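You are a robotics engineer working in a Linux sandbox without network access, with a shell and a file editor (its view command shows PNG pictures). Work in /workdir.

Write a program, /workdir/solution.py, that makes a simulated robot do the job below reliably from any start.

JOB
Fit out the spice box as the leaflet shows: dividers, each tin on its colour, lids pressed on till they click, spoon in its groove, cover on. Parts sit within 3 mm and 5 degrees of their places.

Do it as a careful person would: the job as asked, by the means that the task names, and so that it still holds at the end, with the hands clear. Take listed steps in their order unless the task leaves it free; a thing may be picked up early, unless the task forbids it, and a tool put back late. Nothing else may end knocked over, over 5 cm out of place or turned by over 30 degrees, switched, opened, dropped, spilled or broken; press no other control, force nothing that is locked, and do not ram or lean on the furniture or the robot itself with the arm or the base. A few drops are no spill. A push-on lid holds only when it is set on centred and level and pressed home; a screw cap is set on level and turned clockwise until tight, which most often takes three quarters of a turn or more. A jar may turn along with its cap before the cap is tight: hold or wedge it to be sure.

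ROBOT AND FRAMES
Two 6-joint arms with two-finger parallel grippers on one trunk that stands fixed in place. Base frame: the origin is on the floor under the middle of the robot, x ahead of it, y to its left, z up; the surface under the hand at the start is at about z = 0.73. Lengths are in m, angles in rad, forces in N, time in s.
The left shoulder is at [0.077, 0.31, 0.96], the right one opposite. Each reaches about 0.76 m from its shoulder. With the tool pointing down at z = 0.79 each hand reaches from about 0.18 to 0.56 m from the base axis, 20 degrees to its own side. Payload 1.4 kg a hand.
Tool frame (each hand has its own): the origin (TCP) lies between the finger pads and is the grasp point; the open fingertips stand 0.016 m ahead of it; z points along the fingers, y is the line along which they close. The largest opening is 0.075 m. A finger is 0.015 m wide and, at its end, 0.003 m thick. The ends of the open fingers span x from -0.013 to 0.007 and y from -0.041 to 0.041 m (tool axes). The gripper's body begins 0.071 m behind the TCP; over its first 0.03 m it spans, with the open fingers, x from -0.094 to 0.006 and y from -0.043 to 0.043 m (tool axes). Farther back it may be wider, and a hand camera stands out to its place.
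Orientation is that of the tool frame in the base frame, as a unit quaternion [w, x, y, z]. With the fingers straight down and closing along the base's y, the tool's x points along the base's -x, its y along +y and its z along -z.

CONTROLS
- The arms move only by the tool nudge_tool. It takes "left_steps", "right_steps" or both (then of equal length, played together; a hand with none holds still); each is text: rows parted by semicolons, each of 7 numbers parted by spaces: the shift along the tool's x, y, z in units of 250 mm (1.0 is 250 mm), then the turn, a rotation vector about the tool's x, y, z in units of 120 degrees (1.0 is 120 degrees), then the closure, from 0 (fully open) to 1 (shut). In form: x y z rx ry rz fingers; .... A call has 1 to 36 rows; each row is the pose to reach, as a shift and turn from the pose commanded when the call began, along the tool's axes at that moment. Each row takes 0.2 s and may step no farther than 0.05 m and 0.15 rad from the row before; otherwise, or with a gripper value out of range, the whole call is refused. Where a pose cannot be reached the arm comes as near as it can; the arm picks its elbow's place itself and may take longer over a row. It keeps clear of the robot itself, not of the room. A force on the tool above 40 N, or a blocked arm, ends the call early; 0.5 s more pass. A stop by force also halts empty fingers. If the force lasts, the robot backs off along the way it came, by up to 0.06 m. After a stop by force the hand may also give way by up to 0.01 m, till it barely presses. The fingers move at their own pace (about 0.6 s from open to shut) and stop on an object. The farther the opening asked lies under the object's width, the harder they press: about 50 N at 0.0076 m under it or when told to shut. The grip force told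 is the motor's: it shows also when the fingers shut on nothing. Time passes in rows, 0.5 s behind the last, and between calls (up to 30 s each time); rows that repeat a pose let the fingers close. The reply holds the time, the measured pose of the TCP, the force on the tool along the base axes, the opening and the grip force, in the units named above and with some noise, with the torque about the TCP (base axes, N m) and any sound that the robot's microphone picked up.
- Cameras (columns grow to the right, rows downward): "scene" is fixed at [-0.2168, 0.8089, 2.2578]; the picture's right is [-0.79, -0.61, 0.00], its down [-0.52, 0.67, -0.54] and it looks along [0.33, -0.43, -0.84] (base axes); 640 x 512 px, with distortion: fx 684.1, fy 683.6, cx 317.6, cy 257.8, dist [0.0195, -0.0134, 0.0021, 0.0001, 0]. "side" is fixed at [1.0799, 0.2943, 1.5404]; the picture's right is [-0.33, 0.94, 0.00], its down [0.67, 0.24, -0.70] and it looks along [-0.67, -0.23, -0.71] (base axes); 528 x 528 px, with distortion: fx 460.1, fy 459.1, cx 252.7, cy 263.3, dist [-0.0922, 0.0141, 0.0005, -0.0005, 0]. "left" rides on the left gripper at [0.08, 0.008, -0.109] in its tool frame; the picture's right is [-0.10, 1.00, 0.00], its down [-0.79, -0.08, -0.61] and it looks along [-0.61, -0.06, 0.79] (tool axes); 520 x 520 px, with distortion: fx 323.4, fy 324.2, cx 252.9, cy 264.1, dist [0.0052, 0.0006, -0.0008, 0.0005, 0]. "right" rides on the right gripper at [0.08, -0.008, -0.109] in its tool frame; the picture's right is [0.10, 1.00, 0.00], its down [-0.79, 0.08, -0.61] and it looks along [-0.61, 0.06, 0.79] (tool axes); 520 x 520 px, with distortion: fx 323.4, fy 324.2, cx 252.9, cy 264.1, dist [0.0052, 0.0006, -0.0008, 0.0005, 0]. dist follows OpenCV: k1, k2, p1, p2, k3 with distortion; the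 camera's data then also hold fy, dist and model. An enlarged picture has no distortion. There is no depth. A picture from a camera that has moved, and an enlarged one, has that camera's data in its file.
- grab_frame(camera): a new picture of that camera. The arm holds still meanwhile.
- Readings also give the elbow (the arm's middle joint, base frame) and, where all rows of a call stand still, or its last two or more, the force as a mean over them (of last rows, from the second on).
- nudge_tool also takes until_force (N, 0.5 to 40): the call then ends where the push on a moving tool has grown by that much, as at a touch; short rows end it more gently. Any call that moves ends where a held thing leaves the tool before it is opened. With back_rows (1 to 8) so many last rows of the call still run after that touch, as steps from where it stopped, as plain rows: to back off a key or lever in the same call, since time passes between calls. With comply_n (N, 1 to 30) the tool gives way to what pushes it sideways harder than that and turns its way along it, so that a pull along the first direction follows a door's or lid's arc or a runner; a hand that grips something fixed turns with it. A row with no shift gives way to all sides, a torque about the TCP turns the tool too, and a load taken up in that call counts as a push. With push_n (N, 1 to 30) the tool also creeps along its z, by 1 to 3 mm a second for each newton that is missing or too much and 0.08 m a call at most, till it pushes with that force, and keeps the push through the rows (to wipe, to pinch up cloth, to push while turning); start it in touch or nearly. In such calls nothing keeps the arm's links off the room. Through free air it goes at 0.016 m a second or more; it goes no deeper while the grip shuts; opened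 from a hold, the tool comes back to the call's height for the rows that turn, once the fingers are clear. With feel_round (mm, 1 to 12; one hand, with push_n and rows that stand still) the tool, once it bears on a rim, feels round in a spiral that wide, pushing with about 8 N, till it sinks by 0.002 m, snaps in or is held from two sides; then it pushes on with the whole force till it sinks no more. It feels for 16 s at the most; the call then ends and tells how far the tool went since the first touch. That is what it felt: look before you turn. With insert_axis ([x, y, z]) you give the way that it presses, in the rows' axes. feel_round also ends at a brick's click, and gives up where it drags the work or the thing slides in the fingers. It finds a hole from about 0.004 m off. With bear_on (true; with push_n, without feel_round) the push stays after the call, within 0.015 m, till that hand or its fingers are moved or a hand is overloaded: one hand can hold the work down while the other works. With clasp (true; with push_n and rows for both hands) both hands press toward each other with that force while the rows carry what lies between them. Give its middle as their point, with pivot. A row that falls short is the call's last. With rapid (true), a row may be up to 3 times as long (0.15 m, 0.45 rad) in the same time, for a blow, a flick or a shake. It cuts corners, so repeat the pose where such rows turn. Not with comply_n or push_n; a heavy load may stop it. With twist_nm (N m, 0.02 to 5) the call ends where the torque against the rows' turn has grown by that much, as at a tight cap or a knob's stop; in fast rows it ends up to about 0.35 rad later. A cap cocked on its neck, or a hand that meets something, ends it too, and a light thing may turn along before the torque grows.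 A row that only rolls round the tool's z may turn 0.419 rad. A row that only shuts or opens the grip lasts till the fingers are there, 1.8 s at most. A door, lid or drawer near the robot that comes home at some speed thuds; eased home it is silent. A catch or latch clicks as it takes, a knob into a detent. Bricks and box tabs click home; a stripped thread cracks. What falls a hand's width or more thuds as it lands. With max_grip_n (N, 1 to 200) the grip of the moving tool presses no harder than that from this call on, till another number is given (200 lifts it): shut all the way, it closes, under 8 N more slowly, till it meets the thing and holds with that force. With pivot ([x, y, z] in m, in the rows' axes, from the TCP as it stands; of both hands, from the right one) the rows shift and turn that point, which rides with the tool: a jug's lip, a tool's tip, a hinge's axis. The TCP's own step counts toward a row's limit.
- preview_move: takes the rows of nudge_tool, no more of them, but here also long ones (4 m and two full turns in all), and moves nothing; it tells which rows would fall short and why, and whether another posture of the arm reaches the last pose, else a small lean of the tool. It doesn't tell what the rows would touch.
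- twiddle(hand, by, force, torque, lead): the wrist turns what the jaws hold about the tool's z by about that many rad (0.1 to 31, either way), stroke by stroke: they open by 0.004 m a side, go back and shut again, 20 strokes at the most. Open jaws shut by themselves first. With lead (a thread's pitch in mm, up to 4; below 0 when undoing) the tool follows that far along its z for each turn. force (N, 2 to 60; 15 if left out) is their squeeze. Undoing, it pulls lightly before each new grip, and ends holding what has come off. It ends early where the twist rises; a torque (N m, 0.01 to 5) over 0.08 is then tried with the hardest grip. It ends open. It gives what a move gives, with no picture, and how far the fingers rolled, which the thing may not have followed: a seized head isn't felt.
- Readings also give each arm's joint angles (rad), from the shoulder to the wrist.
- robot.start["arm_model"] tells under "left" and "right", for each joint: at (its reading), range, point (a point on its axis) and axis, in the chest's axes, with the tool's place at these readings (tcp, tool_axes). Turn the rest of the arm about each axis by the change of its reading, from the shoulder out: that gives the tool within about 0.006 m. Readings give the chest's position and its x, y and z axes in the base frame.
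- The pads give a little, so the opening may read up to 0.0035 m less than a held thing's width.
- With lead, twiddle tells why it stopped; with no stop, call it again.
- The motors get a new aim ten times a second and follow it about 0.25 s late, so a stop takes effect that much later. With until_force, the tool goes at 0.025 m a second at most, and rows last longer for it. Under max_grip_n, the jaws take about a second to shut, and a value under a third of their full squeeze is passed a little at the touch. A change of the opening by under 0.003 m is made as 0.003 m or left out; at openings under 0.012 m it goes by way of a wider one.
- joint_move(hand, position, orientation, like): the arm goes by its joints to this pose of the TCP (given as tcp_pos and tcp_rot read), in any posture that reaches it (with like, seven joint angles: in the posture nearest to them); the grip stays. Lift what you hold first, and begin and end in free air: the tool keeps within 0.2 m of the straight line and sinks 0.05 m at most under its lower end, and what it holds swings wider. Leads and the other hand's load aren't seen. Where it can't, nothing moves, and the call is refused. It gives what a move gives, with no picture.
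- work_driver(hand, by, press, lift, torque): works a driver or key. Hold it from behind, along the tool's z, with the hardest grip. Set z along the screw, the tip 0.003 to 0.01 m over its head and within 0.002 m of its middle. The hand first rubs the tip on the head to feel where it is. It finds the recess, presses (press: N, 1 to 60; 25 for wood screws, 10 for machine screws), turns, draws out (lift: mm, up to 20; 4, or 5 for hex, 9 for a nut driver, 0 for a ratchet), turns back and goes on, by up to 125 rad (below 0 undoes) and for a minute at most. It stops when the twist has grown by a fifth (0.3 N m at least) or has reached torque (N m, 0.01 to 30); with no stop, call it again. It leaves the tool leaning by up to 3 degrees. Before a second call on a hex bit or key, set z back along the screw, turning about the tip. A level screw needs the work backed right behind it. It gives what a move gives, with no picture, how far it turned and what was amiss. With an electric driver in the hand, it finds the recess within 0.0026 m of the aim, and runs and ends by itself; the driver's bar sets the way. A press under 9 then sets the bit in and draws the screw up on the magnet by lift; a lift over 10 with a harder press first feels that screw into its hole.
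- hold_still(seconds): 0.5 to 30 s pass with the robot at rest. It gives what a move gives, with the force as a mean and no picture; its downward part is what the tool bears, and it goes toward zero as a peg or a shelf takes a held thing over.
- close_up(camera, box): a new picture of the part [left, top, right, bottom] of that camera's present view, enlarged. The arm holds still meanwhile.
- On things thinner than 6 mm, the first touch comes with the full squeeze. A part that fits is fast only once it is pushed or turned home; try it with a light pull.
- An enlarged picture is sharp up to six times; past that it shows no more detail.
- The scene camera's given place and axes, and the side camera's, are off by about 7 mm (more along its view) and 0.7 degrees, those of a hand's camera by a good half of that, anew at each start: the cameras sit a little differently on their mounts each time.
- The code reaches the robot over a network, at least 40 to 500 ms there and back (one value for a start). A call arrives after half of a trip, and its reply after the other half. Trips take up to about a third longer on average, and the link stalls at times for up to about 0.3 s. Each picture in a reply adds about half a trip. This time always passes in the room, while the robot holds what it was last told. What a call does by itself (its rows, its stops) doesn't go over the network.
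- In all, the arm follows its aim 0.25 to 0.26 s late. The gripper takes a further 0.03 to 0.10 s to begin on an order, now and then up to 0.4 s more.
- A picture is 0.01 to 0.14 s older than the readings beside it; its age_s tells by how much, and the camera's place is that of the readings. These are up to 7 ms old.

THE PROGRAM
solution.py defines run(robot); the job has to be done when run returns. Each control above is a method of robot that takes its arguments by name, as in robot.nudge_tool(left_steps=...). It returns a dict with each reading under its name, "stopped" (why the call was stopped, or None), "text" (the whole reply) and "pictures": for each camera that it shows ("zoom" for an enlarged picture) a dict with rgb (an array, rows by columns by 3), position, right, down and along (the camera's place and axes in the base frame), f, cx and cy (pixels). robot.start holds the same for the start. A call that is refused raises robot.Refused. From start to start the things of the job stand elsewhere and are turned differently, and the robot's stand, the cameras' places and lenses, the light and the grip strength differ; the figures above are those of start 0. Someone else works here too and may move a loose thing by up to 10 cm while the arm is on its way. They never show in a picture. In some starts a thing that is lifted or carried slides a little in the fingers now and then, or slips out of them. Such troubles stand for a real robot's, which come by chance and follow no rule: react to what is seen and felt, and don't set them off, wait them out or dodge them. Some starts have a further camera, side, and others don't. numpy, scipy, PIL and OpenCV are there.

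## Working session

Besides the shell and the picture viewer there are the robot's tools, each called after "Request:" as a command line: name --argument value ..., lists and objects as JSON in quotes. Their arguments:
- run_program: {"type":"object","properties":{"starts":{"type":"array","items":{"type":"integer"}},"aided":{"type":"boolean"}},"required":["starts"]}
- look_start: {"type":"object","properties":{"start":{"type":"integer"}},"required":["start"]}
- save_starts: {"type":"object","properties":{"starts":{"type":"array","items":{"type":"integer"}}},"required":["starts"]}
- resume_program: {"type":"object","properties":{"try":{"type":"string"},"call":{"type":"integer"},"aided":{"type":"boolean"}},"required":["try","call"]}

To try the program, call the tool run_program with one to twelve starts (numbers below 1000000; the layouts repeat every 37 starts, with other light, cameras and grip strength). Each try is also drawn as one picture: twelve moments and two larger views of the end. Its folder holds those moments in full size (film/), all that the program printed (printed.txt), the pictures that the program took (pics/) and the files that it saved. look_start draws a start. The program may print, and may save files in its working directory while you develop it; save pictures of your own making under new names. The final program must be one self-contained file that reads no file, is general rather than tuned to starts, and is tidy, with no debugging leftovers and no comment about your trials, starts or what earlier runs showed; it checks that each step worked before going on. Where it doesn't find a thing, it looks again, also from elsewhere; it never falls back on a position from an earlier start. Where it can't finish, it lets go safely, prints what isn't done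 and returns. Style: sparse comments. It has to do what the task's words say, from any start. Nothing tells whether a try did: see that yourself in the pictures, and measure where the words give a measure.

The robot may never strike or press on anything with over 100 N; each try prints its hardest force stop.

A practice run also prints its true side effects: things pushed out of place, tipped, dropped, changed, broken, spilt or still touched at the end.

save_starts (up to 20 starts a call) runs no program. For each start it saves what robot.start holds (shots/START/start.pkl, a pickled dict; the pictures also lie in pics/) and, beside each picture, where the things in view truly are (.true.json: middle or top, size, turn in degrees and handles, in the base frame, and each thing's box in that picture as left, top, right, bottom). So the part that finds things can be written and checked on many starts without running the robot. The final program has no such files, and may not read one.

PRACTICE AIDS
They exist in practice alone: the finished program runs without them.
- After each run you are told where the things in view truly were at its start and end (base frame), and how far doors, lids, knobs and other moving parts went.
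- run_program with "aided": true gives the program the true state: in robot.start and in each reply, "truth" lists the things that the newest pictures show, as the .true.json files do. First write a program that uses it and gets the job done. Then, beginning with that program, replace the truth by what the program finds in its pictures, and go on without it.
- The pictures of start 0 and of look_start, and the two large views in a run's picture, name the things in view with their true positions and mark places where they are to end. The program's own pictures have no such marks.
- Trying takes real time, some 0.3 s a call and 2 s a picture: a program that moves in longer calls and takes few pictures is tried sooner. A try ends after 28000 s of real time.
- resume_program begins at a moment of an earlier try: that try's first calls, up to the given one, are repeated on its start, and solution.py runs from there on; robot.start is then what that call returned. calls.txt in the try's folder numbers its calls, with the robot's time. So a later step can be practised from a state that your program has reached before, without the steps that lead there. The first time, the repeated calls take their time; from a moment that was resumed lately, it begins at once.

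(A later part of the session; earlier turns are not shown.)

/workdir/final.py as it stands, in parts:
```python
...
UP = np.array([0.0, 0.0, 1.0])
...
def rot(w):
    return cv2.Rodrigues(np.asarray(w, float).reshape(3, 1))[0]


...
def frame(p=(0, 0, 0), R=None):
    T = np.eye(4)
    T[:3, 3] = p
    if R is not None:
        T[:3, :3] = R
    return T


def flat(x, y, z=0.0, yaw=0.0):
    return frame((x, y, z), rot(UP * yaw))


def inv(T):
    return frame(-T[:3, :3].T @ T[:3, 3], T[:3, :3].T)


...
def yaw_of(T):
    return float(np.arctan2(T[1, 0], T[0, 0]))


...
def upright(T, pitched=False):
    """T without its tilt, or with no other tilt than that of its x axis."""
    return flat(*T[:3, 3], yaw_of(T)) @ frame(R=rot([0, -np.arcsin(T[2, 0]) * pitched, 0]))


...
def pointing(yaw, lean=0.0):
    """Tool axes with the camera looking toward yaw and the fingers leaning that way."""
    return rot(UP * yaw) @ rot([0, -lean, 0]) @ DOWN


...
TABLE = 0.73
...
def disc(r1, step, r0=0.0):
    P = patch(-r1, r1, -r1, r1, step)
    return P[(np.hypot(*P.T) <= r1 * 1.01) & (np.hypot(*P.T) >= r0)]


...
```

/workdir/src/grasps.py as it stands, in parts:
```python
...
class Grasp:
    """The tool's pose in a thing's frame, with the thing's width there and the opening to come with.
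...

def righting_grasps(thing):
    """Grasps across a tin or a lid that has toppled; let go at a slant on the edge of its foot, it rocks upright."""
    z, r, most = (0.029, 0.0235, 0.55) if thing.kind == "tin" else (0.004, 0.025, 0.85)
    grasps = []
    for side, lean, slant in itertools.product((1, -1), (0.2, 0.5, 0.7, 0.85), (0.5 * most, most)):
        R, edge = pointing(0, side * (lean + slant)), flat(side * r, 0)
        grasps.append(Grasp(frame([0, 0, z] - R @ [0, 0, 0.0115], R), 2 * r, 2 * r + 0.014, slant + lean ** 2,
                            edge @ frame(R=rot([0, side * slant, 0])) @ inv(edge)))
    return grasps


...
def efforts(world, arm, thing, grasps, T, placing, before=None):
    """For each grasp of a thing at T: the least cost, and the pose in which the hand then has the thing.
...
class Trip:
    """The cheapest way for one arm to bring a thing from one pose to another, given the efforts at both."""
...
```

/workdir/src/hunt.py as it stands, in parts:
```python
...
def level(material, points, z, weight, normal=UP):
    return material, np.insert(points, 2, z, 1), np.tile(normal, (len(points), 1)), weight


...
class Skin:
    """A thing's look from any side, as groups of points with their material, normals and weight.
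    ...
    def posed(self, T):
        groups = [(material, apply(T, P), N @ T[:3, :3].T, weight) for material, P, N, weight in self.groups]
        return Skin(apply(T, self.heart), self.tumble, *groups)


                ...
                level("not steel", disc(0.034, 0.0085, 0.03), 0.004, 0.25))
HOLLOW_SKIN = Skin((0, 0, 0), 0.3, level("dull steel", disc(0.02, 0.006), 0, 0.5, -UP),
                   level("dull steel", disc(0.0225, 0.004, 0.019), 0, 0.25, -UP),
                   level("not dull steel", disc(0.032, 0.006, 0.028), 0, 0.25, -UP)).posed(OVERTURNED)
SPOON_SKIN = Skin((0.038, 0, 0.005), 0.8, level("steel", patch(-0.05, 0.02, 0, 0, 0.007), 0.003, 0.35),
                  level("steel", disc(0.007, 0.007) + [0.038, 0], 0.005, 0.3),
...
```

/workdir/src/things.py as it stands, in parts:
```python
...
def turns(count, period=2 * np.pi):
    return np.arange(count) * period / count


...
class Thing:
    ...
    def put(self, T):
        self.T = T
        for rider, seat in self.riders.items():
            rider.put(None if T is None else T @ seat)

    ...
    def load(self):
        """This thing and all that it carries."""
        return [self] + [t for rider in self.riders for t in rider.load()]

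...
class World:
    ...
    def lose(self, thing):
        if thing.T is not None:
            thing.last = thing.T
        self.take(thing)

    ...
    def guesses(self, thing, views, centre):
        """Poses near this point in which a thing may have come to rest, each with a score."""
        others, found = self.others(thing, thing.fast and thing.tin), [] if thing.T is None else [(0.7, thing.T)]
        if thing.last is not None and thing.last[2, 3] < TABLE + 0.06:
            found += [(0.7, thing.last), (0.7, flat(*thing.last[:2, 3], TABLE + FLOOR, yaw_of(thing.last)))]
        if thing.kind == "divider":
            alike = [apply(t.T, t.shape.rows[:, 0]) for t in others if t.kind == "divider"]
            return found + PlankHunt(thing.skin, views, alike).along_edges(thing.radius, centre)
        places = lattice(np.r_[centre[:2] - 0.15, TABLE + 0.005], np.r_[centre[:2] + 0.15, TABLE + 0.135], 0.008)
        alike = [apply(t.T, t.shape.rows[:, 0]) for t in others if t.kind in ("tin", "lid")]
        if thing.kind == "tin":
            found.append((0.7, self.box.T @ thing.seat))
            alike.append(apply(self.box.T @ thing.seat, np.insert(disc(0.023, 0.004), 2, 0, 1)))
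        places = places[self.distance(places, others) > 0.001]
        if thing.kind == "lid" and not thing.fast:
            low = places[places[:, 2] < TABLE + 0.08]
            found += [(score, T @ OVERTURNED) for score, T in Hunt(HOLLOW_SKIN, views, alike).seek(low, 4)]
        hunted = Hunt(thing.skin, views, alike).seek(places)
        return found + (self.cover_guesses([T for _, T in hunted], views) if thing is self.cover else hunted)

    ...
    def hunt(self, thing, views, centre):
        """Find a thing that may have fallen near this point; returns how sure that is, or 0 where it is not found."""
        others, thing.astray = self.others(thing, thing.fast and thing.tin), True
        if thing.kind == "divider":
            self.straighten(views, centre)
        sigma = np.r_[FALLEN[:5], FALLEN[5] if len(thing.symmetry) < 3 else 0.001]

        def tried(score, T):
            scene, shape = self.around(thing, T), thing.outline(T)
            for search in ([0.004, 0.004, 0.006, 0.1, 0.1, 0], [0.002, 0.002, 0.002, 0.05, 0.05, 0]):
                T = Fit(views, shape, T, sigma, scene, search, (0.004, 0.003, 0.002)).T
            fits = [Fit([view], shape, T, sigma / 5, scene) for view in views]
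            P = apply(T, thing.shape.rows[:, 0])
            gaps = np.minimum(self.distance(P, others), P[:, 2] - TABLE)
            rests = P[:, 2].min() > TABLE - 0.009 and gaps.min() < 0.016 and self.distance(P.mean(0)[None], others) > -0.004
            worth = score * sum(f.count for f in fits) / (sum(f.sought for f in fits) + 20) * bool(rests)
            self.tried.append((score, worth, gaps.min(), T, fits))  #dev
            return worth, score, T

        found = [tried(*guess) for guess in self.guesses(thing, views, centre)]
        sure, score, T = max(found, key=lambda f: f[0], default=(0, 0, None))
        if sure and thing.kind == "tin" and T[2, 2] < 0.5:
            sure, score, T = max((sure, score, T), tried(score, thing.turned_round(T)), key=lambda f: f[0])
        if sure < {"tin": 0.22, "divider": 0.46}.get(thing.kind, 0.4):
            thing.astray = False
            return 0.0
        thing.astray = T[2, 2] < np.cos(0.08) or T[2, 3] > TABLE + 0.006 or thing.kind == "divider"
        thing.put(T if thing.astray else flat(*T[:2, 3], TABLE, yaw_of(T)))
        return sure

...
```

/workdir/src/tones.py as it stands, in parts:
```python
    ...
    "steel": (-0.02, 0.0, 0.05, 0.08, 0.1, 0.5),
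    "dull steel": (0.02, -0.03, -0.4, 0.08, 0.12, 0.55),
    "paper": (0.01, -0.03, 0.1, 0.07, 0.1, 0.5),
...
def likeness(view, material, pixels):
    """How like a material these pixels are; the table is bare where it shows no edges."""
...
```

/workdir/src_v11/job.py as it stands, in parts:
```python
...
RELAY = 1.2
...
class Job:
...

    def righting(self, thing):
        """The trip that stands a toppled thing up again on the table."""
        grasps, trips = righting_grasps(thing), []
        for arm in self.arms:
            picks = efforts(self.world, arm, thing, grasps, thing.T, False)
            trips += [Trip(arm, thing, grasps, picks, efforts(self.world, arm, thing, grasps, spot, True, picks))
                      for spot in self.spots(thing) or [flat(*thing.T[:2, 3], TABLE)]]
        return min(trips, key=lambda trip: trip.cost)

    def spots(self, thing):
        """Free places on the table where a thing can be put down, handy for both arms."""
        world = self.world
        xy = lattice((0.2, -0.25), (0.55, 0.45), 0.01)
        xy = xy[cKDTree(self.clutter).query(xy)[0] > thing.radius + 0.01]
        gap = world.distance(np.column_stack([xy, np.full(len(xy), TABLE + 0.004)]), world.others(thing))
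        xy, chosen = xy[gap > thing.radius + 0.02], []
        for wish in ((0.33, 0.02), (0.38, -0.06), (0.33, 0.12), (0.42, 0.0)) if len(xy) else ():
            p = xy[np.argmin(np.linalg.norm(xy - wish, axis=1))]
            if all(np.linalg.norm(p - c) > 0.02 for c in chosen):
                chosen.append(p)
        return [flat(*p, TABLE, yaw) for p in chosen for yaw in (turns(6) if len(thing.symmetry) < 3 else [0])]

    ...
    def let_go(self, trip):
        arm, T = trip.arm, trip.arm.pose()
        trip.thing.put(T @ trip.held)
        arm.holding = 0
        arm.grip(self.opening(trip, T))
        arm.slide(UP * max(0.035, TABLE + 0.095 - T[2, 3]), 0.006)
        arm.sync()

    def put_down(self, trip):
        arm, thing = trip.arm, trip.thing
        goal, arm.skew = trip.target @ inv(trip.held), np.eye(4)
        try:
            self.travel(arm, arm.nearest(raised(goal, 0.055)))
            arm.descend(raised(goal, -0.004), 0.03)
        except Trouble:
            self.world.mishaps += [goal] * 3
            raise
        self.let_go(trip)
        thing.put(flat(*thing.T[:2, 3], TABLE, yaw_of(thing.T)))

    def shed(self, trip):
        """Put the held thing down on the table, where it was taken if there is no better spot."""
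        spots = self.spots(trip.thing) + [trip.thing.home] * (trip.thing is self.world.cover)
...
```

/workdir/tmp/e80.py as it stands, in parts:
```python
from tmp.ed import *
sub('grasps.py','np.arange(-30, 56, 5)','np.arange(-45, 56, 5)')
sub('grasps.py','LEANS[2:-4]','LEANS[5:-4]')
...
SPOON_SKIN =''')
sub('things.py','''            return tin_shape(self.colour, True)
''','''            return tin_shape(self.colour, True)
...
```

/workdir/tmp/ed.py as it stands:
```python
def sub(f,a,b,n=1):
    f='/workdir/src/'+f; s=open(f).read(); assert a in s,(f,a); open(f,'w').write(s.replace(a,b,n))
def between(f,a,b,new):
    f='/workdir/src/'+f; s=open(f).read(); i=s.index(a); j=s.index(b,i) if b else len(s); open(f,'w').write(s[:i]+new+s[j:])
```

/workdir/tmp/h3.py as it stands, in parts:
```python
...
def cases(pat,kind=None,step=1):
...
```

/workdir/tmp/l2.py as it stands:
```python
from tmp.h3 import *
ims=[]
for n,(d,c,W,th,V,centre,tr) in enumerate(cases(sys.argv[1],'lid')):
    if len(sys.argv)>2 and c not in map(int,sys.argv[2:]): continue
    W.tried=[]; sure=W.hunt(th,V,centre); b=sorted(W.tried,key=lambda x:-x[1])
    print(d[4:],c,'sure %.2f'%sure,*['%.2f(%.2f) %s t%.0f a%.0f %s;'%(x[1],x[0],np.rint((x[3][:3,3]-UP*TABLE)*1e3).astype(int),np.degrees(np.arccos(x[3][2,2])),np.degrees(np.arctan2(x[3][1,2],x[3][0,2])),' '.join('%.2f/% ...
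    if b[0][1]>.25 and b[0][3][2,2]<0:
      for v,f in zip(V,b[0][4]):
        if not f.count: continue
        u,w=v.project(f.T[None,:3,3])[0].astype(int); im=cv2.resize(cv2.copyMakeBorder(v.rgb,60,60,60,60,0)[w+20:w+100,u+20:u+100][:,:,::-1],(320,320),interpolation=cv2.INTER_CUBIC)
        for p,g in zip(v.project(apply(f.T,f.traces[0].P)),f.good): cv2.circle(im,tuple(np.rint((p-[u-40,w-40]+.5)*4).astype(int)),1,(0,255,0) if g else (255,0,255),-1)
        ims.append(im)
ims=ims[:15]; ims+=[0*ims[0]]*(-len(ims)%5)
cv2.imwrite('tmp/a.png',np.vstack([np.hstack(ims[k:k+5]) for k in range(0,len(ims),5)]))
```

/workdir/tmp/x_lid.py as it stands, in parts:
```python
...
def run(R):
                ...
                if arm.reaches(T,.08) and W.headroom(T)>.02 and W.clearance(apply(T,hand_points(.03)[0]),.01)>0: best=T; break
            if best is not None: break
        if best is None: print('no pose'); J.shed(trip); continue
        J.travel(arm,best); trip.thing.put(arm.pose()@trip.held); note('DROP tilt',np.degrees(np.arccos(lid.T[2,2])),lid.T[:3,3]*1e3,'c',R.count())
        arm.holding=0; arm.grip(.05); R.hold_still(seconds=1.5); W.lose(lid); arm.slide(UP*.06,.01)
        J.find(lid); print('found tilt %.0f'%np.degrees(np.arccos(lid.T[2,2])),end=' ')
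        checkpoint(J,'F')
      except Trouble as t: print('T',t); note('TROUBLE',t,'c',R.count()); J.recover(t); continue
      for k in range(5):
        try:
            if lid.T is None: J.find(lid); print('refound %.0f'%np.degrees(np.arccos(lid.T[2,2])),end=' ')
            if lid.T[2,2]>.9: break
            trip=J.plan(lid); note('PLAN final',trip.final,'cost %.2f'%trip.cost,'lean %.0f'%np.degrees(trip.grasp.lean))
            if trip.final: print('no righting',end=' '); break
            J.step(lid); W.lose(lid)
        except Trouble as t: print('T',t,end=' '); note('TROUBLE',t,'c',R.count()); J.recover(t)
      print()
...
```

View /workdir/tmp/a.png

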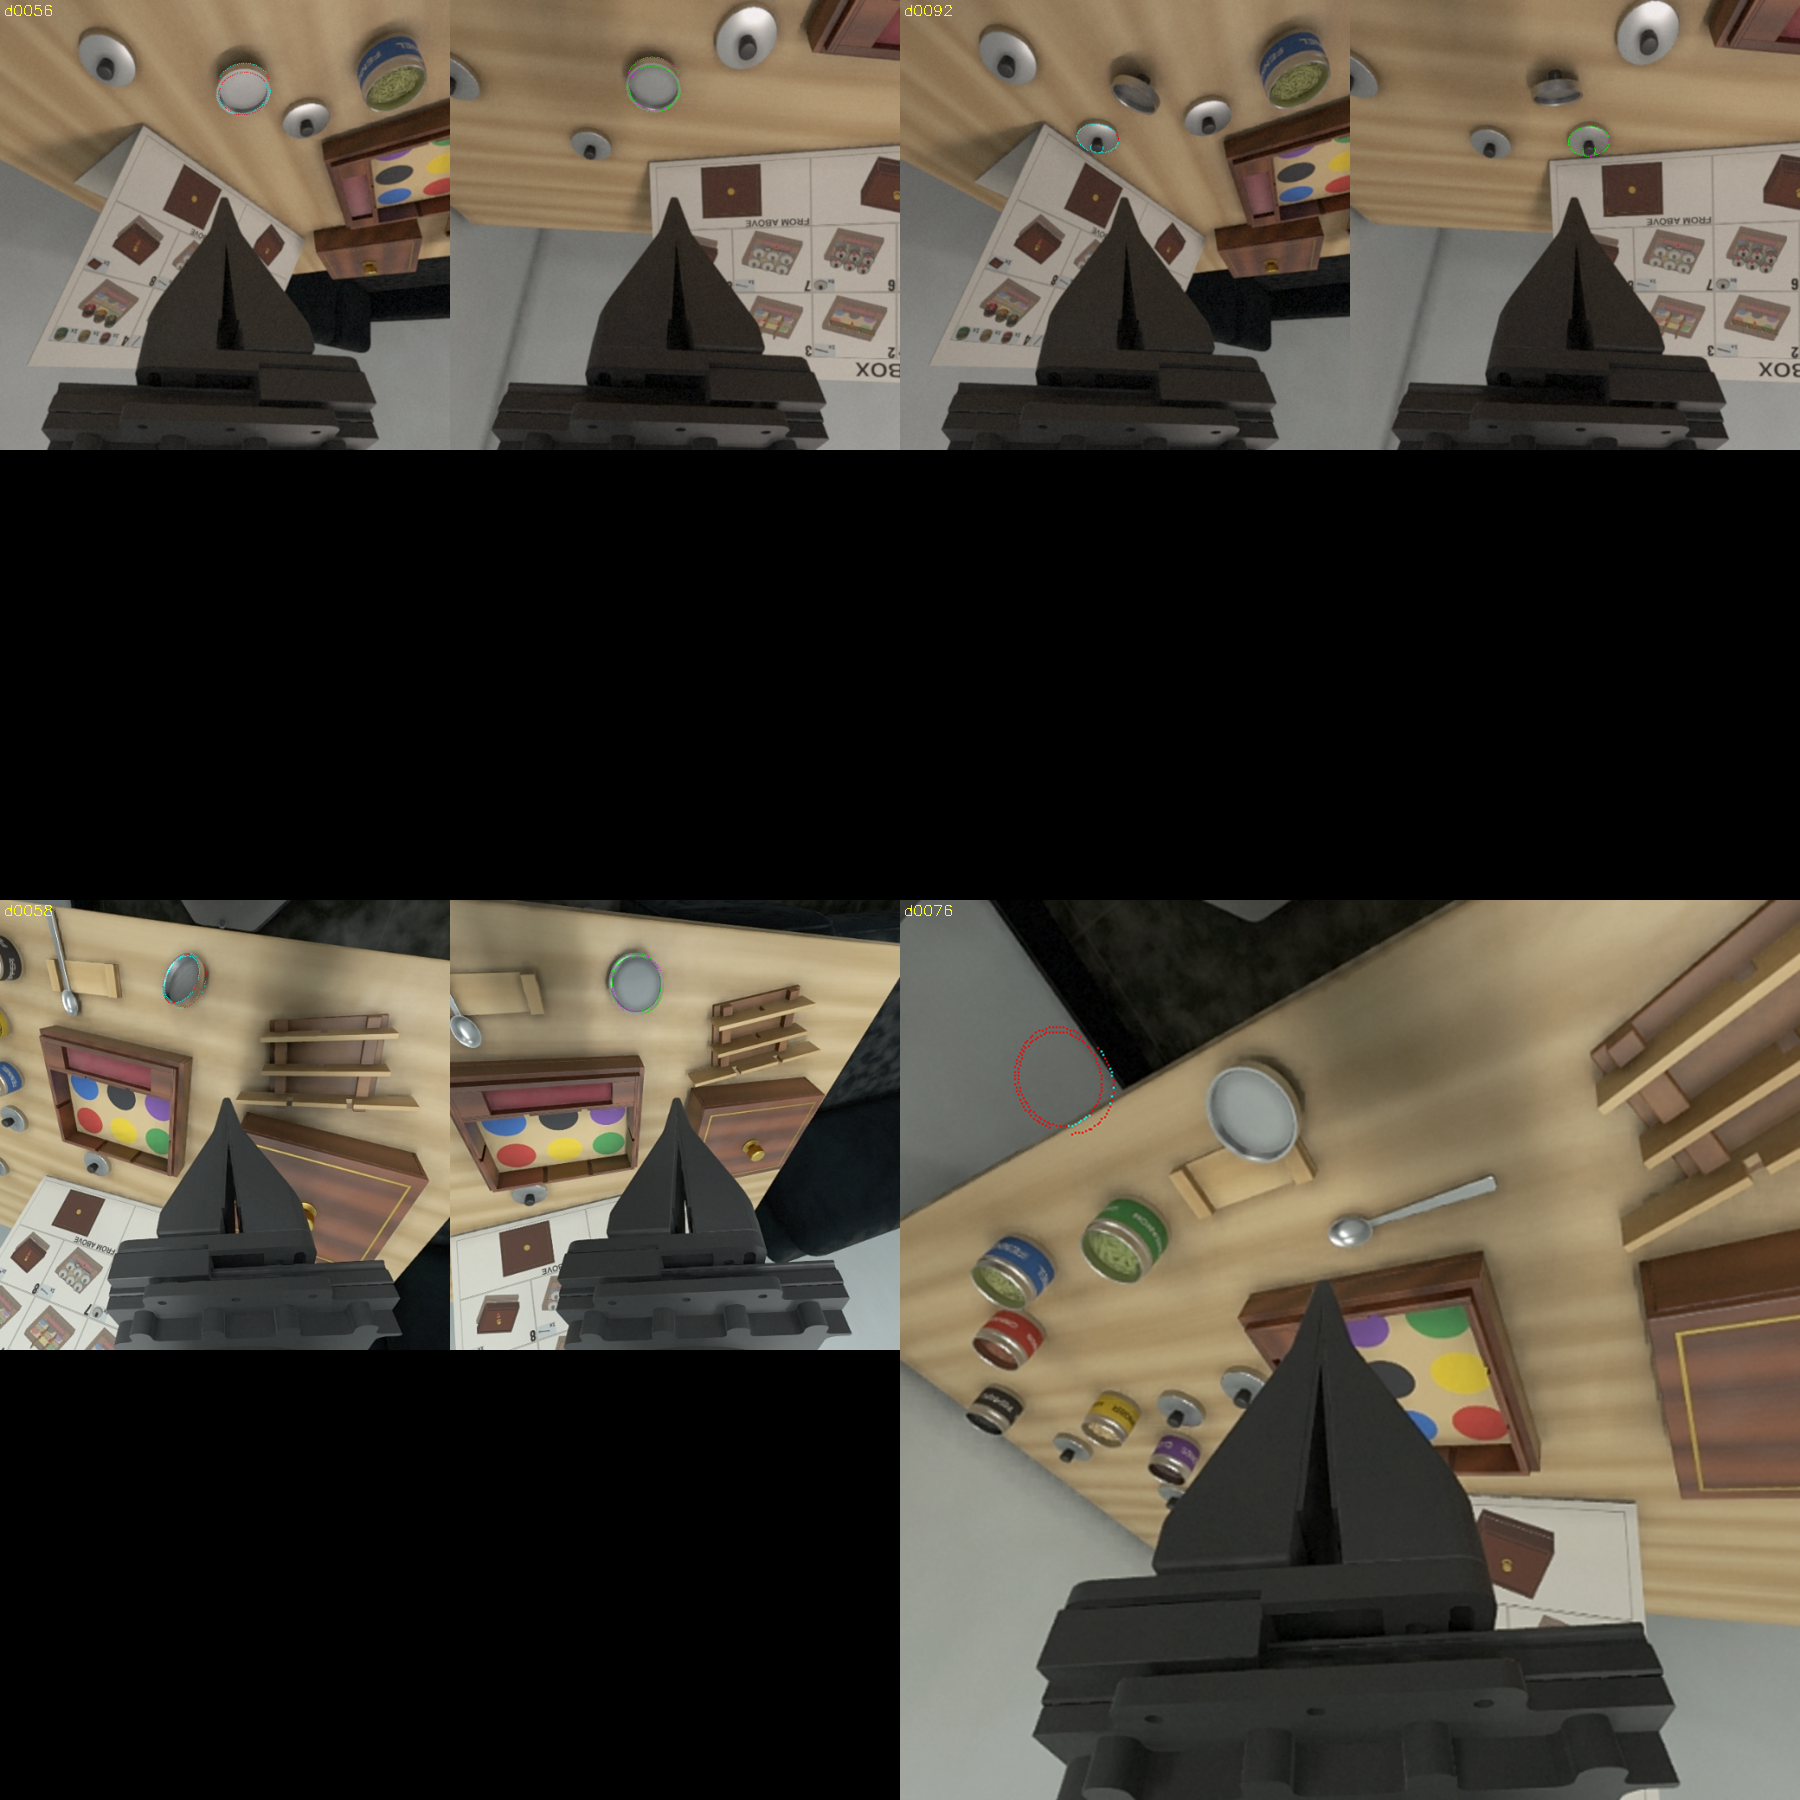

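```bash
cd /workdir && cat tmp/h3.py | head -40 && cat > tmp/e81.py <<'EOF'
from tmp.ed import *
sub('things.py','''            low = places[places[:, 2] < TABLE + 0.08]
''','''            low = places[(np.abs(places[:, 2] - TABLE - 0.025) < 0.01) & (places[:, 0] > 0.2) & (places[:, 1] > self.edge)]
''')
sub('things.py','''        if sure < {"tin": 0.22, "divider": 0.46}.get(thing.kind, 0.4):
''','''        if sure < {"tin": 0.22, "divider": 0.46}.get(thing.kind, 0.4) or thing.kind == "lid" and sure < 0.45 and T[2, 2] < 0:
''')
sub('grasps.py','''def righting_grasps(thing):
    """Grasps across a tin or a lid that has toppled; let go at a slant on the edge of its foot, it rocks upright."""
    z, r, most = (0.029, 0.0235, 0.55) if thing.kind == "tin" else (0.004, 0.025, 0.85)
    grasps = []
    for side, lean, slant in itertools.product((1, -1), (0.2, 0.5, 0.7, 0.85), (0.5 * most, most)):
        R, edge = pointing(0, side * (lean + slant)), flat(side * r, 0)
        grasps.append(Grasp(frame([0, 0, z] - R @ [0, 0, 0.0115], R), 2 * r, 2 * r + 0.014, slant + lean ** 2,
                            edge @ frame(R=rot([0, side * slant, 0])) @ inv(edge)))
    return grasps
''','''def across(thing, angle, cost, slant=0.0):
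    """A grasp across a tin or a lid at this angle to its axis, to set it down at a slant on the edge of its foot."""
    z, r = (0.029, 0.0235) if thing.kind == "tin" else (0.004, 0.025)
    R, edge = pointing(0, angle), flat(np.sign(angle) * r, 0)
    return Grasp(frame([0, 0, z] - R @ [0, 0, 0.0115], R), 2 * r, 2 * r + 0.014, cost,
                 edge @ frame(R=rot([0, slant, 0])) @ inv(edge))


def righting_grasps(thing):
    """Grasps for a tin or a lid that has toppled; let go at a slant, it rocks upright."""
    slants = (0.275, 0.55) if thing.kind == "tin" else (0.425, 0.85, 1.05)
    return [across(thing, side * (lean + slant), slant + lean ** 2, side * slant)
            for side, lean, slant in itertools.product((1, -1), (0.2, 0.5, 0.7, 0.85), slants)]
''')
between('job.py','    def righting(self, thing):','    def spots(self','''    def rising(self, thing, T, spots):
        """The trip that stands a thing, toppled at T, up again on one of these spots."""
        grasps, trips = righting_grasps(thing), []
        for arm in self.arms:
            picks = efforts(self.world, arm, thing, grasps, T, False)
            trips += [Trip(arm, thing, grasps, picks, efforts(self.world, arm, thing, grasps, spot, True, picks))
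                      for spot in spots]
        return min(trips, key=lambda trip: trip.cost)

    def righting(self, thing):
        """The trip that stands a toppled thing up again, or that first lays an overturned lid handier for that."""
        spots = self.spots(thing) or [flat(*thing.T[:2, 3], TABLE)]
        trip = self.rising(thing, thing.T, spots)
        if thing.kind == "lid" and thing.T[2, 2] < 0 and not np.isfinite(trip.cost):
            grasps = [across(thing, side * angle, 0) for side in (1, -1) for angle in (2.15, 2.45, 2.75, 3)]
            picks, total = [efforts(self.world, arm, thing, grasps, thing.T, False) for arm in self.arms], np.inf
            for spot, yaw in itertools.product(spots, turns(8)):
                T = spot @ flat(0, 0, 0, yaw) @ OVERTURNED
                first = min((Trip(arm, thing, grasps, a, efforts(self.world, arm, thing, grasps, T, True, a))
                             for arm, a in zip(self.arms, picks)), key=lambda trip: trip.cost)
                cost = first.cost + self.rising(thing, T, spots).cost if first.cost < total else np.inf
                if cost < total:
                    trip, total = first, cost
        return trip

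''')
sub('job.py','''        self.let_go(trip)
        thing.put(flat(*thing.T[:2, 3], TABLE, yaw_of(thing.T)))
''','''        self.let_go(trip)
        if thing.T[2, 2] < 0:
            return self.world.lose(thing)
        thing.put(flat(*thing.T[:2, 3], TABLE, yaw_of(thing.T)))
''')
EOF
cp -r src src_v12 && ./py tmp/e81.py && cat tmp/ed.py && grep -n "def spots" -B3 src/job.py
```

```text
"""h3.py RUNGLOB [kind] [step]: run the hunt again on the recorded views"""
from tmp.h1 import *
from tmp.ev import recs
def hunts(d):
    f=open(d+'/hunt.pkl','rb'); out=[]
    while True:
        try: out.append(pickle.load(f))
        except EOFError: return out
def cases(pat,kind=None,step=1):
    for d in sorted(glob.glob(f'/workdir/runs/{pat}')):
        if not os.path.exists(d+'/hunt.pkl'): continue
        P=Player(d); J=Job(P); W=J.world
        for c,k,centre,last,vs,Ts in hunts(d)[::step]:
            th=W.things[k]
            if kind and th.kind!=kind: continue
            idx=[i for i in sorted(P.pic) if i+P.base<=c and P.L[i][0]=='grab_frame'][-len(vs):]; V=[]
            for i,(T,tool,op,bl) in zip(idx,vs):
                v=View(loadpic(P.pic[i])); v.T,v.tool,v.blocked=T,tool,bl.astype(np.uint8); V.append(v)
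            for t,T in zip(W.things,Ts): t.T=T; t.riders={}
            th.T=None; th.last=last if last is not None and last[2,3]>TABLE+.06 else None
            name=NAMES[th.colour] if th.kind=='tin' else dict(lid='tin lid',spoon='spoon',cover='cover',divider='divider')[th.kind]
            tr=[t for l in P.L[:idx[-1]+1] for t in l[2].get('truth',[]) if name in t['name']][-1:] if th.kind!='lid' else [t for i in idx for t in P.L[i][2].get('truth',[]) if name in t['name']]
            yield os.path.basename(d),c,W,th,V,centre,tr
if __name__=='__main__':
    for d,c,W,th,V,centre,tr in cases(sys.argv[1],*sys.argv[2:3],*map(int,sys.argv[3:4])):
        W.tried=[]; sure=W.hunt(th,V,centre); s=sorted((t[1] for t in W.tried),reverse=True)
        if not sure: print(d,c,th.name,'none %.2f'%s[0],'dist %.2f'%min([np.linalg.norm(np.subtract(t['centre'],centre)[:2]) for t in tr] or [9])); continue
        p=apply(th.T,[0,0,dict(tin=.021,lid=.0117,spoon=.003,cover=.038,divider=.013)[th.kind]]); t=min(tr,key=lambda t:np.linalg.norm(p-t['centre']))
        rival=max([x[1] for x in W.tried if x[3][:3,2]@th.T[:3,2]<.8 or np.linalg.norm(x[3][:3,3]-th.T[:3,3])>.02] or [0])
        print(d,c,th.name,'%.2f (%.2f)'%(sure,rival),(p-t['centre'])*1e3,'tilt %.0f/%d'%(np.degrees(np.arccos(th.T[2,2])),t['tilt']),'axis %.0f'%np.degrees(np.arctan2(th.T[1,2],th.T[0,2])),'yaw',t['yaw'],flush=True)
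def sub(f,a,b,n=1):
    f='/workdir/src/'+f; s=open(f).read(); assert a in s,(f,a); open(f,'w').write(s.replace(a,b,n))
def between(f,a,b,new):
    f='/workdir/src/'+f; s=open(f).read(); i=s.index(a); j=s.index(b,i) if b else len(s); open(f,'w').write(s[:i]+new+s[j:])
268-                    trip, total = first, cost
269-        return trip
270-
271:    def spots(self, thing):
```

```bash
cd /workdir && cat > tmp/l3.py <<'EOF'
import sys; sys.path.insert(0,'/workdir')
from devkit import *
from job import *
fs=sorted(glob.glob('/workdir/ck/*.pkl'),key=os.path.getmtime)[-14:]
for f in fs:
    J,n,name=pickle.load(open(f,'rb'))
    if name!='F': continue
    W=J.world; L=[l for l in W.lids if l.T is not None and l.T[2,2]<0]
    if not L or n>70: continue
    lid=L[0]; t0=time.time(); trip=J.righting(lid)
    print(n,'own pose',lid.T[:3,3]*1e3,'cost %.2f'%trip.cost,'turn' if trip.target is not None and trip.target[2,2]<0 else 'rise','%.1fs'%(time.time()-t0),flush=True)
    for p in [lid.T[:2,3]]+([(.5,-.2)] if n==57 else [(.33,.1)]):
        out=[]
        for yaw in turns(6):
            lid.T=flat(*p,TABLE,yaw)@OVERTURNED; t0=time.time(); trip=J.righting(lid)
            out.append('%s %.1f (%.0fs)'%('turn' if trip.target is not None and trip.target[2,2]<0 else 'rise',trip.cost,time.time()-t0))
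        print(p,out,flush=True)
EOF
(timeout 280 ./py tmp/l3.py > tmp/l3.out 2>&1 &) ; timeout 250 ./py tmp/l2.py '072_start18[124]' 56 58 76 92 80 88 2>&1 | cut -c1-230; timeout 60 ./py tmp/l2.py 069_start179 534 | cut -c1-230; sleep 20; cat tmp/l3.out
```

```text
start181 56 sure 0.53 0.53(0.80) [538 -61  26] t178 a-74 0.65/101 0.75/117; 0.40(0.80) [536 -61  25] t174 a-3 0.47/72 0.60/92;
start181 92 sure 0.74 0.74(0.94) [621 -19   3] t3 a25 0.92/90 0.82/83; 0.51(0.83) [619 -19   3] t7 a-4 0.68/65 0.67/63;
start182 58 sure 0.63 0.63(0.97) [306 174  22] t144 a40 0.71/110 0.68/97; 0.62(0.94) [306 174  22] t144 a41 0.72/112 0.68/97;
start184 58 sure 0.86 0.86(0.98) [535 -92   3] t1 a-27 1.00/100 0.93/93; 0.79(0.90) [535 -92   3] t1 a-34 1.00/100 0.93/94;
start184 76 sure 0.00 0.08(0.89) [251  88  37] t143 a-36 0.10/16 0.00/0; 0.07(0.89) [252  77  23] t140 a-38 0.08/13 0.00/0;
start184 80 sure 0.00 0.26(0.84) [204 387  39] t131 a35 0.00/0 0.37/43; 0.24(0.86) [204 377  20] t132 a28 0.00/0 0.33/43;
start184 88 sure 0.00 0.28(0.85) [202 142  26] t148 a54 0.31/20 0.37/58; 0.17(0.82) [197  98  26] t138 a-103 0.35/23 0.18/23;
start184 92 sure 0.00 0.17(0.76) [513 140  27] t137 a93 0.16/24 0.32/49; 0.00(0.77) [520 150   9] t138 a108 0.31/21 0.18/12;
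start179 534 sure 0.73 0.73(0.93) [ 392 -245   18] t142 a-174 0.81/126 0.85/134; 0.72(0.92) [ 392 -245   19] t142 a-174 0.81/127 0.85/134;
57 own pose [537.6 -60.9 756. ] cost 0.57 turn 25.9s
[ 0.5 -0.1] ['turn 0.5 (26s)', 'turn 0.5 (23s)', 'rise 3.0 (1s)', 'rise 2.3 (1s)', 'rise 2.3 (1s)', 'rise 3.0 (1s)']
```

```bash
cd /workdir && cat src/tones.py | sed -n 1,60p && cat > tmp/l4.py <<'EOF'
from tmp.h3 import *
for n,(d,c,W,th,V,centre,tr) in enumerate(cases('072_start184','lid')):
    if c not in (76,88): continue
    ims=[]
    for v in V:
        im=v.rgb[:,:,::-1].copy(); im[v.blocked>0]//=2
        l=likeness(v,'dull steel',slice(None)).reshape(v.h,v.w)
        ims+=[im,np.repeat((l*255).astype(np.uint8)[...,None],3,2)]
    cv2.imwrite('tmp/a%d.png'%c,np.hstack(ims))
cv2.imwrite('tmp/a.png',cv2.resize(np.vstack([cv2.imread('tmp/a76.png'),cv2.imread('tmp/a88.png')]),None,fx=.7,fy=.7))
EOF
./py tmp/l4.py; cat tmp/l3.out
```

```text
from core import *  #dev

# Log colour of each material: red less green, blue less green, green less the table's; then their spreads.
MATERIALS = {
    "table": (0.16, -0.29, 0.0, 0.06, 0.09, 0.6),
    "wood": (0.17, -0.3, -0.2, 0.07, 0.1, 0.8),
    "red": (0.9, -0.1, -0.9, 0.28, 0.15, 0.6),
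    "yellow": (0.19, -1.15, -0.1, 0.12, 0.35, 0.7),
    "green": (-0.55, -0.53, -0.3, 0.3, 0.2, 0.6),
    "blue": (-0.33, 0.45, -0.55, 0.25, 0.25, 0.6),
    "purple": (0.35, 0.52, -0.75, 0.18, 0.28, 0.6),
    "black": (0.02, -0.01, -1.0, 0.09, 0.12, 0.5),
    "felt": (0.9, 0.2, -1.1, 0.3, 0.15, 0.6),
    "brown": (0.36, -0.17, -0.75, 0.15, 0.1, 0.45),
    "steel": (-0.02, 0.0, 0.05, 0.08, 0.1, 0.5),
    "dull steel": (0.02, -0.03, -0.4, 0.08, 0.12, 0.55),
    "paper": (0.01, -0.03, 0.1, 0.07, 0.1, 0.5),
    "knob": (0.0, 0.0, -0.85, 0.1, 0.12, 0.3),
    "brass": (0.18, -0.75, 0.0, 0.15, 0.25, 0.7),
    "mirror": (0.16, -0.29, -0.5, 0.05, 0.08, 0.25),
    "cinnamon": (0.45, -0.26, -0.68, 0.08, 0.08, 0.35),
    "ginger": (0.18, -0.38, -0.08, 0.05, 0.06, 0.35),
    "seeds": (-0.05, -0.5, -0.18, 0.09, 0.09, 0.45),
    "pepper": (0.05, -0.02, -1.12, 0.06, 0.07, 0.35),
    "cloves": (0.21, -0.07, -1.05, 0.06, 0.07, 0.35),
}
FILLINGS = {"red": "cinnamon", "yellow": "ginger", "green": "seeds", "blue": "seeds", "black": "pepper",
            "purple": "cloves"}
MATERIALS.update({"shaded " + m: np.add(MATERIALS[m], (0, 0.03, -0.4, 0.02, 0.03, 0.25)) for m in FILLINGS.values()})


def tones(view):
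    """Log colours with the camera's cast and exposure taken out, judged by the table's wood."""
    logs = np.log(cv2.GaussianBlur(view.img, (0, 0), 0.8) + 10)
    out = np.dstack([logs[..., 0] - logs[..., 1], logs[..., 2] - logs[..., 1], logs[..., 1]])
    some = out[::4, ::4][(view.blocked[::4, ::4] == 0) & (view.img[::4, ::4].max(2) < 250)]
    some, wood = some[some[:, 2] > np.log(70)], np.array([0.16, -0.29, np.log(140)])
    found = wood
    for radius in (0.2, 0.12, 0.1):
        near = some[np.linalg.norm(some[:, :2] - found[:2], axis=1) < radius]
        found = np.median(near, 0) if len(near) > 150 else found
    return (out - found + [*wood[:2], 0]).astype(np.float32)


def likeness(view, material, pixels):
    """How like a material these pixels are; the table is bare where it shows no edges."""
    if view.tones is None:
        colours = tones(view)
        light = cv2.GaussianBlur(colours[..., 2], (0, 0), 1.2)
        edges = cv2.dilate(np.abs(light - cv2.GaussianBlur(light, (0, 0), 3)), np.ones((5, 5), np.uint8))
        view.tones = np.dstack([colours, edges]).reshape(-1, 4).astype(np.float16)
    seen = view.tones[pixels].astype(np.float32)
    m = np.array(MATERIALS["table" if material == "bare" else material], np.float32)
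    like = 1 / (1 + (np.sum(((seen[:, :3] - m[:3]) / m[3:]) ** 2, 1) / 2) ** 3)
    return like / (1 + (seen[:, 3] / 0.05) ** 4) if material == "bare" else like
57 own pose [537.6 -60.9 756. ] cost 0.57 turn 25.9s
[ 0.5 -0.1] ['turn 0.5 (26s)', 'turn 0.5 (23s)', 'rise 3.0 (1s)', 'rise 2.3 (1s)', 'rise 2.3 (1s)', 'rise 3.0 (1s)']
```

View /workdir/tmp/a.png

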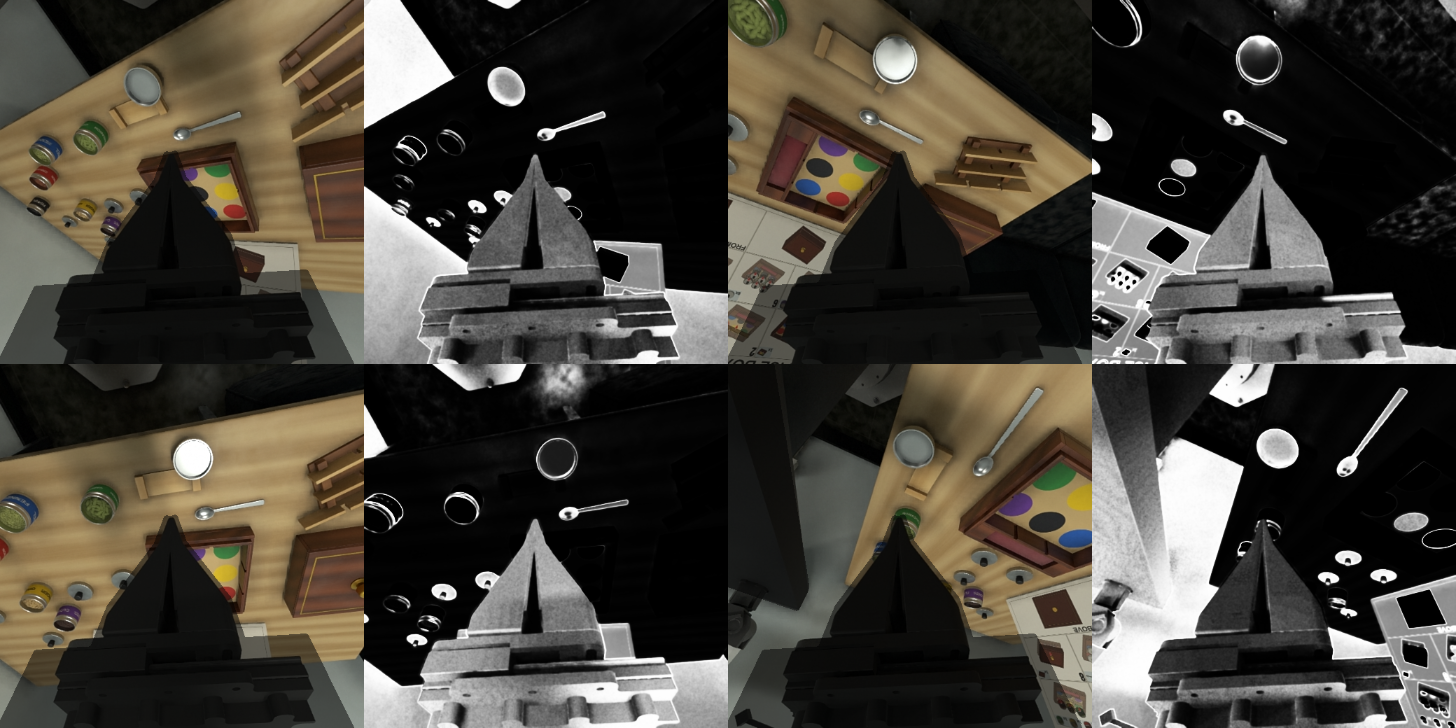

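```bash
cd /workdir && cat > tmp/e82.py <<'EOF'
from tmp.ed import *
sub('tones.py','"dull steel": (0.02, -0.03, -0.4, 0.08, 0.12, 0.55)','"grey": (0.01, -0.02, -0.1, 0.08, 0.12, 0.9)')
between('hunt.py','HOLLOW_SKIN =','SPOON_SKIN =','''HOLLOW_SKIN = Skin((0, 0, 0), 0.3, level("grey", disc(0.02, 0.006), 0, 0.4, -UP),
                   level("grey", disc(0.0225, 0.004, 0.019), 0, 0.25, -UP),
                   level("wood", disc(0.033, 0.006, 0.029), 0, 0.35, -UP)).posed(OVERTURNED)
''')
EOF
./py tmp/e82.py; (timeout 200 ./py tmp/l2.py 069_start179 534 837 841 845 849| cut -c1-200 > tmp/l2.out &) ; timeout 250 ./py tmp/l2.py '072_start18[0124]' 56 58 76 92 80 88 68 72 2>&1 | cut -c1-200; cat tmp/l2.out tmp/l3.out
```

```text
start180 56 sure 0.00 0.34(0.78) [312 223  27] t116 a127 0.46/32 0.49/76; 0.32(0.80) [308 221  29] t113 a129 0.41/29 0.44/69;
start180 68 sure 0.00 0.33(0.79) [310 226  24] t123 a137 0.35/55 0.59/64; 0.31(0.82) [310 227  26] t126 a141 0.37/58 0.46/48;
start180 72 sure 0.00 0.30(0.88) [506 158  28] t115 a39 0.28/34 0.46/53; 0.29(0.85) [503 154  17] t134 a72 0.37/34 0.37/34;
start181 56 sure 0.64 0.64(0.98) [538 -61  26] t178 a-84 0.64/99 0.75/116; 0.63(0.97) [538 -61  26] t178 a-69 0.64/99 0.74/115;
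start181 72 sure 0.71 0.71(0.97) [537 -61  27] t178 a-112 0.74/115 0.84/130; 0.68(0.97) [537 -61  27] t176 a-119 0.79/123 0.71/110;
start181 92 sure 0.74 0.74(0.94) [621 -19   3] t3 a25 0.92/90 0.82/83; 0.51(0.83) [619 -19   3] t7 a-4 0.68/65 0.67/63;
start182 58 sure 0.60 0.60(1.00) [306 173  22] t143 a49 0.62/98 0.66/96; 0.32(0.75) [311 177   7] t19 a-142 0.29/29 0.65/64;
start184 58 sure 0.86 0.86(0.98) [535 -92   3] t1 a-27 1.00/100 0.93/93; 0.79(0.90) [535 -92   3] t1 a-34 1.00/100 0.93/94;
start184 76 sure 0.74 0.74(0.95) [309 172  27] t177 a8 0.83/128 0.84/122; 0.73(0.95) [309 172  27] t177 a10 0.81/125 0.83/120;
start184 80 sure 0.00 0.34(0.68) [385 256  22] t117 a-178 0.55/30 0.60/41; 0.25(0.57) [296 566  38] t147 a-90 0.51/79 0.30/3;
start184 88 sure 0.73 0.73(0.94) [308 172  25] t177 a-9 0.86/124 0.81/126; 0.73(0.93) [308 172  25] t177 a-14 0.86/124 0.81/125;
start184 92 sure 0.00 0.00(0.79) [530 147   5] t169 a132 0.00/0 0.00/0; 0.00(0.78) [531 148   2] t166 a101 0.00/0 0.00/0;
start179 534 sure 0.70 0.70(0.91) [ 392 -245   18] t142 a-174 0.79/124 0.85/132; 0.70(0.90) [ 392 -245   18] t142 a-174 0.79/124 0.85/132;
start179 837 sure 0.65 0.65(0.87) [ 391 -246   21] t141 a-172 0.80/74 0.82/128; 0.64(0.85) [ 391 -246   21] t141 a-172 0.81/75 0.81/127;
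start179 841 sure 0.00 0.30(0.83) [ 655 -441   20] t142 a84 0.27/23 0.66/33; 0.30(0.83) [ 590 -423   24] t138 a39 0.11/5 0.47/74;
57 own pose [537.6 -60.9 756. ] cost 0.57 turn 25.9s
[ 0.5 -0.1] ['turn 0.5 (26s)', 'turn 0.5 (23s)', 'rise 3.0 (1s)', 'rise 2.3 (1s)', 'rise 2.3 (1s)', 'rise 3.0 (1s)']
(0.5, -0.2) ['turn 0.2 (19s)', 'rise 4.5 (1s)', 'rise 2.4 (1s)', 'rise 2.3 (1s)', 'rise 2.3 (1s)', 'rise 3.0 (1s)']
59 own pose [305.6 174.3 752.2] cost 0.12 turn 21.4s
[0.3 0.2] ['turn 0.0 (26s)', 'rise 2.5 (1s)', 'rise 2.2 (1s)', 'rise 8.9 (1s)', 'rise 2.2 (1s)', 'rise 2.4 (1s)']
(0.33, 0.1) ['turn 0.1 (19s)', 'rise 2.3 (1s)', 'rise 2.2 (1s)', 'rise 4.3 (1s)', 'rise 2.2 (1s)', 'rise 2.3 (1s)']
```

```bash
cd /workdir && cat > tmp/e83.py <<'EOF'
from tmp.ed import *
sub('job.py','''        trip = self.rising(thing, thing.T, spots)
        if thing.kind == "lid" and thing.T[2, 2] < 0 and not np.isfinite(trip.cost):
''','''        trip = self.rising(thing, thing.T, spots)
        if thing.kind == "lid" and thing.T[2, 2] < 0 and trip.cost > 4:
''')
sub('job.py','''for arm in self.arms], np.inf
            for spot, yaw in itertools.product(spots, turns(8)):''','''for arm in self.arms], trip.cost - RELAY
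            for spot, yaw in itertools.product(spots[:2], turns(8)):''')
EOF
./py tmp/e83.py; sed -i 's/for k in range(5):/for k in range(6):/; s/note(.PLAN final.,trip.final,/note("PLAN final",trip.final,"to %.0f"%np.degrees(np.arccos(trip.target[2,2])),/' tmp/x_lid.py; cp tmp/x_lid.py solution.py; sed -n 243,272p src/job.py
```

```text
                        return trip
        return None

    def rising(self, thing, T, spots):
        """The trip that stands a thing, toppled at T, up again on one of these spots."""
        grasps, trips = righting_grasps(thing), []
        for arm in self.arms:
            picks = efforts(self.world, arm, thing, grasps, T, False)
            trips += [Trip(arm, thing, grasps, picks, efforts(self.world, arm, thing, grasps, spot, True, picks))
                      for spot in spots]
        return min(trips, key=lambda trip: trip.cost)

    def righting(self, thing):
        """The trip that stands a toppled thing up again, or that first lays an overturned lid handier for that."""
        spots = self.spots(thing) or [flat(*thing.T[:2, 3], TABLE)]
        trip = self.rising(thing, thing.T, spots)
        if thing.kind == "lid" and thing.T[2, 2] < 0 and trip.cost > 4:
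            grasps = [across(thing, side * angle, 0) for side in (1, -1) for angle in (2.15, 2.45, 2.75, 3)]
            picks, total = [efforts(self.world, arm, thing, grasps, thing.T, False) for arm in self.arms], trip.cost - RELAY
            for spot, yaw in itertools.product(spots[:2], turns(8)):
                T = spot @ flat(0, 0, 0, yaw) @ OVERTURNED
                first = min((Trip(arm, thing, grasps, a, efforts(self.world, arm, thing, grasps, T, True, a))
                             for arm, a in zip(self.arms, picks)), key=lambda trip: trip.cost)
                cost = first.cost + self.rising(thing, T, spots).cost if first.cost < total else np.inf
                if cost < total:
                    trip, total = first, cost
        return trip

    def spots(self, thing):
        """Free places on the table where a thing can be put down, handy for both arms."""
```

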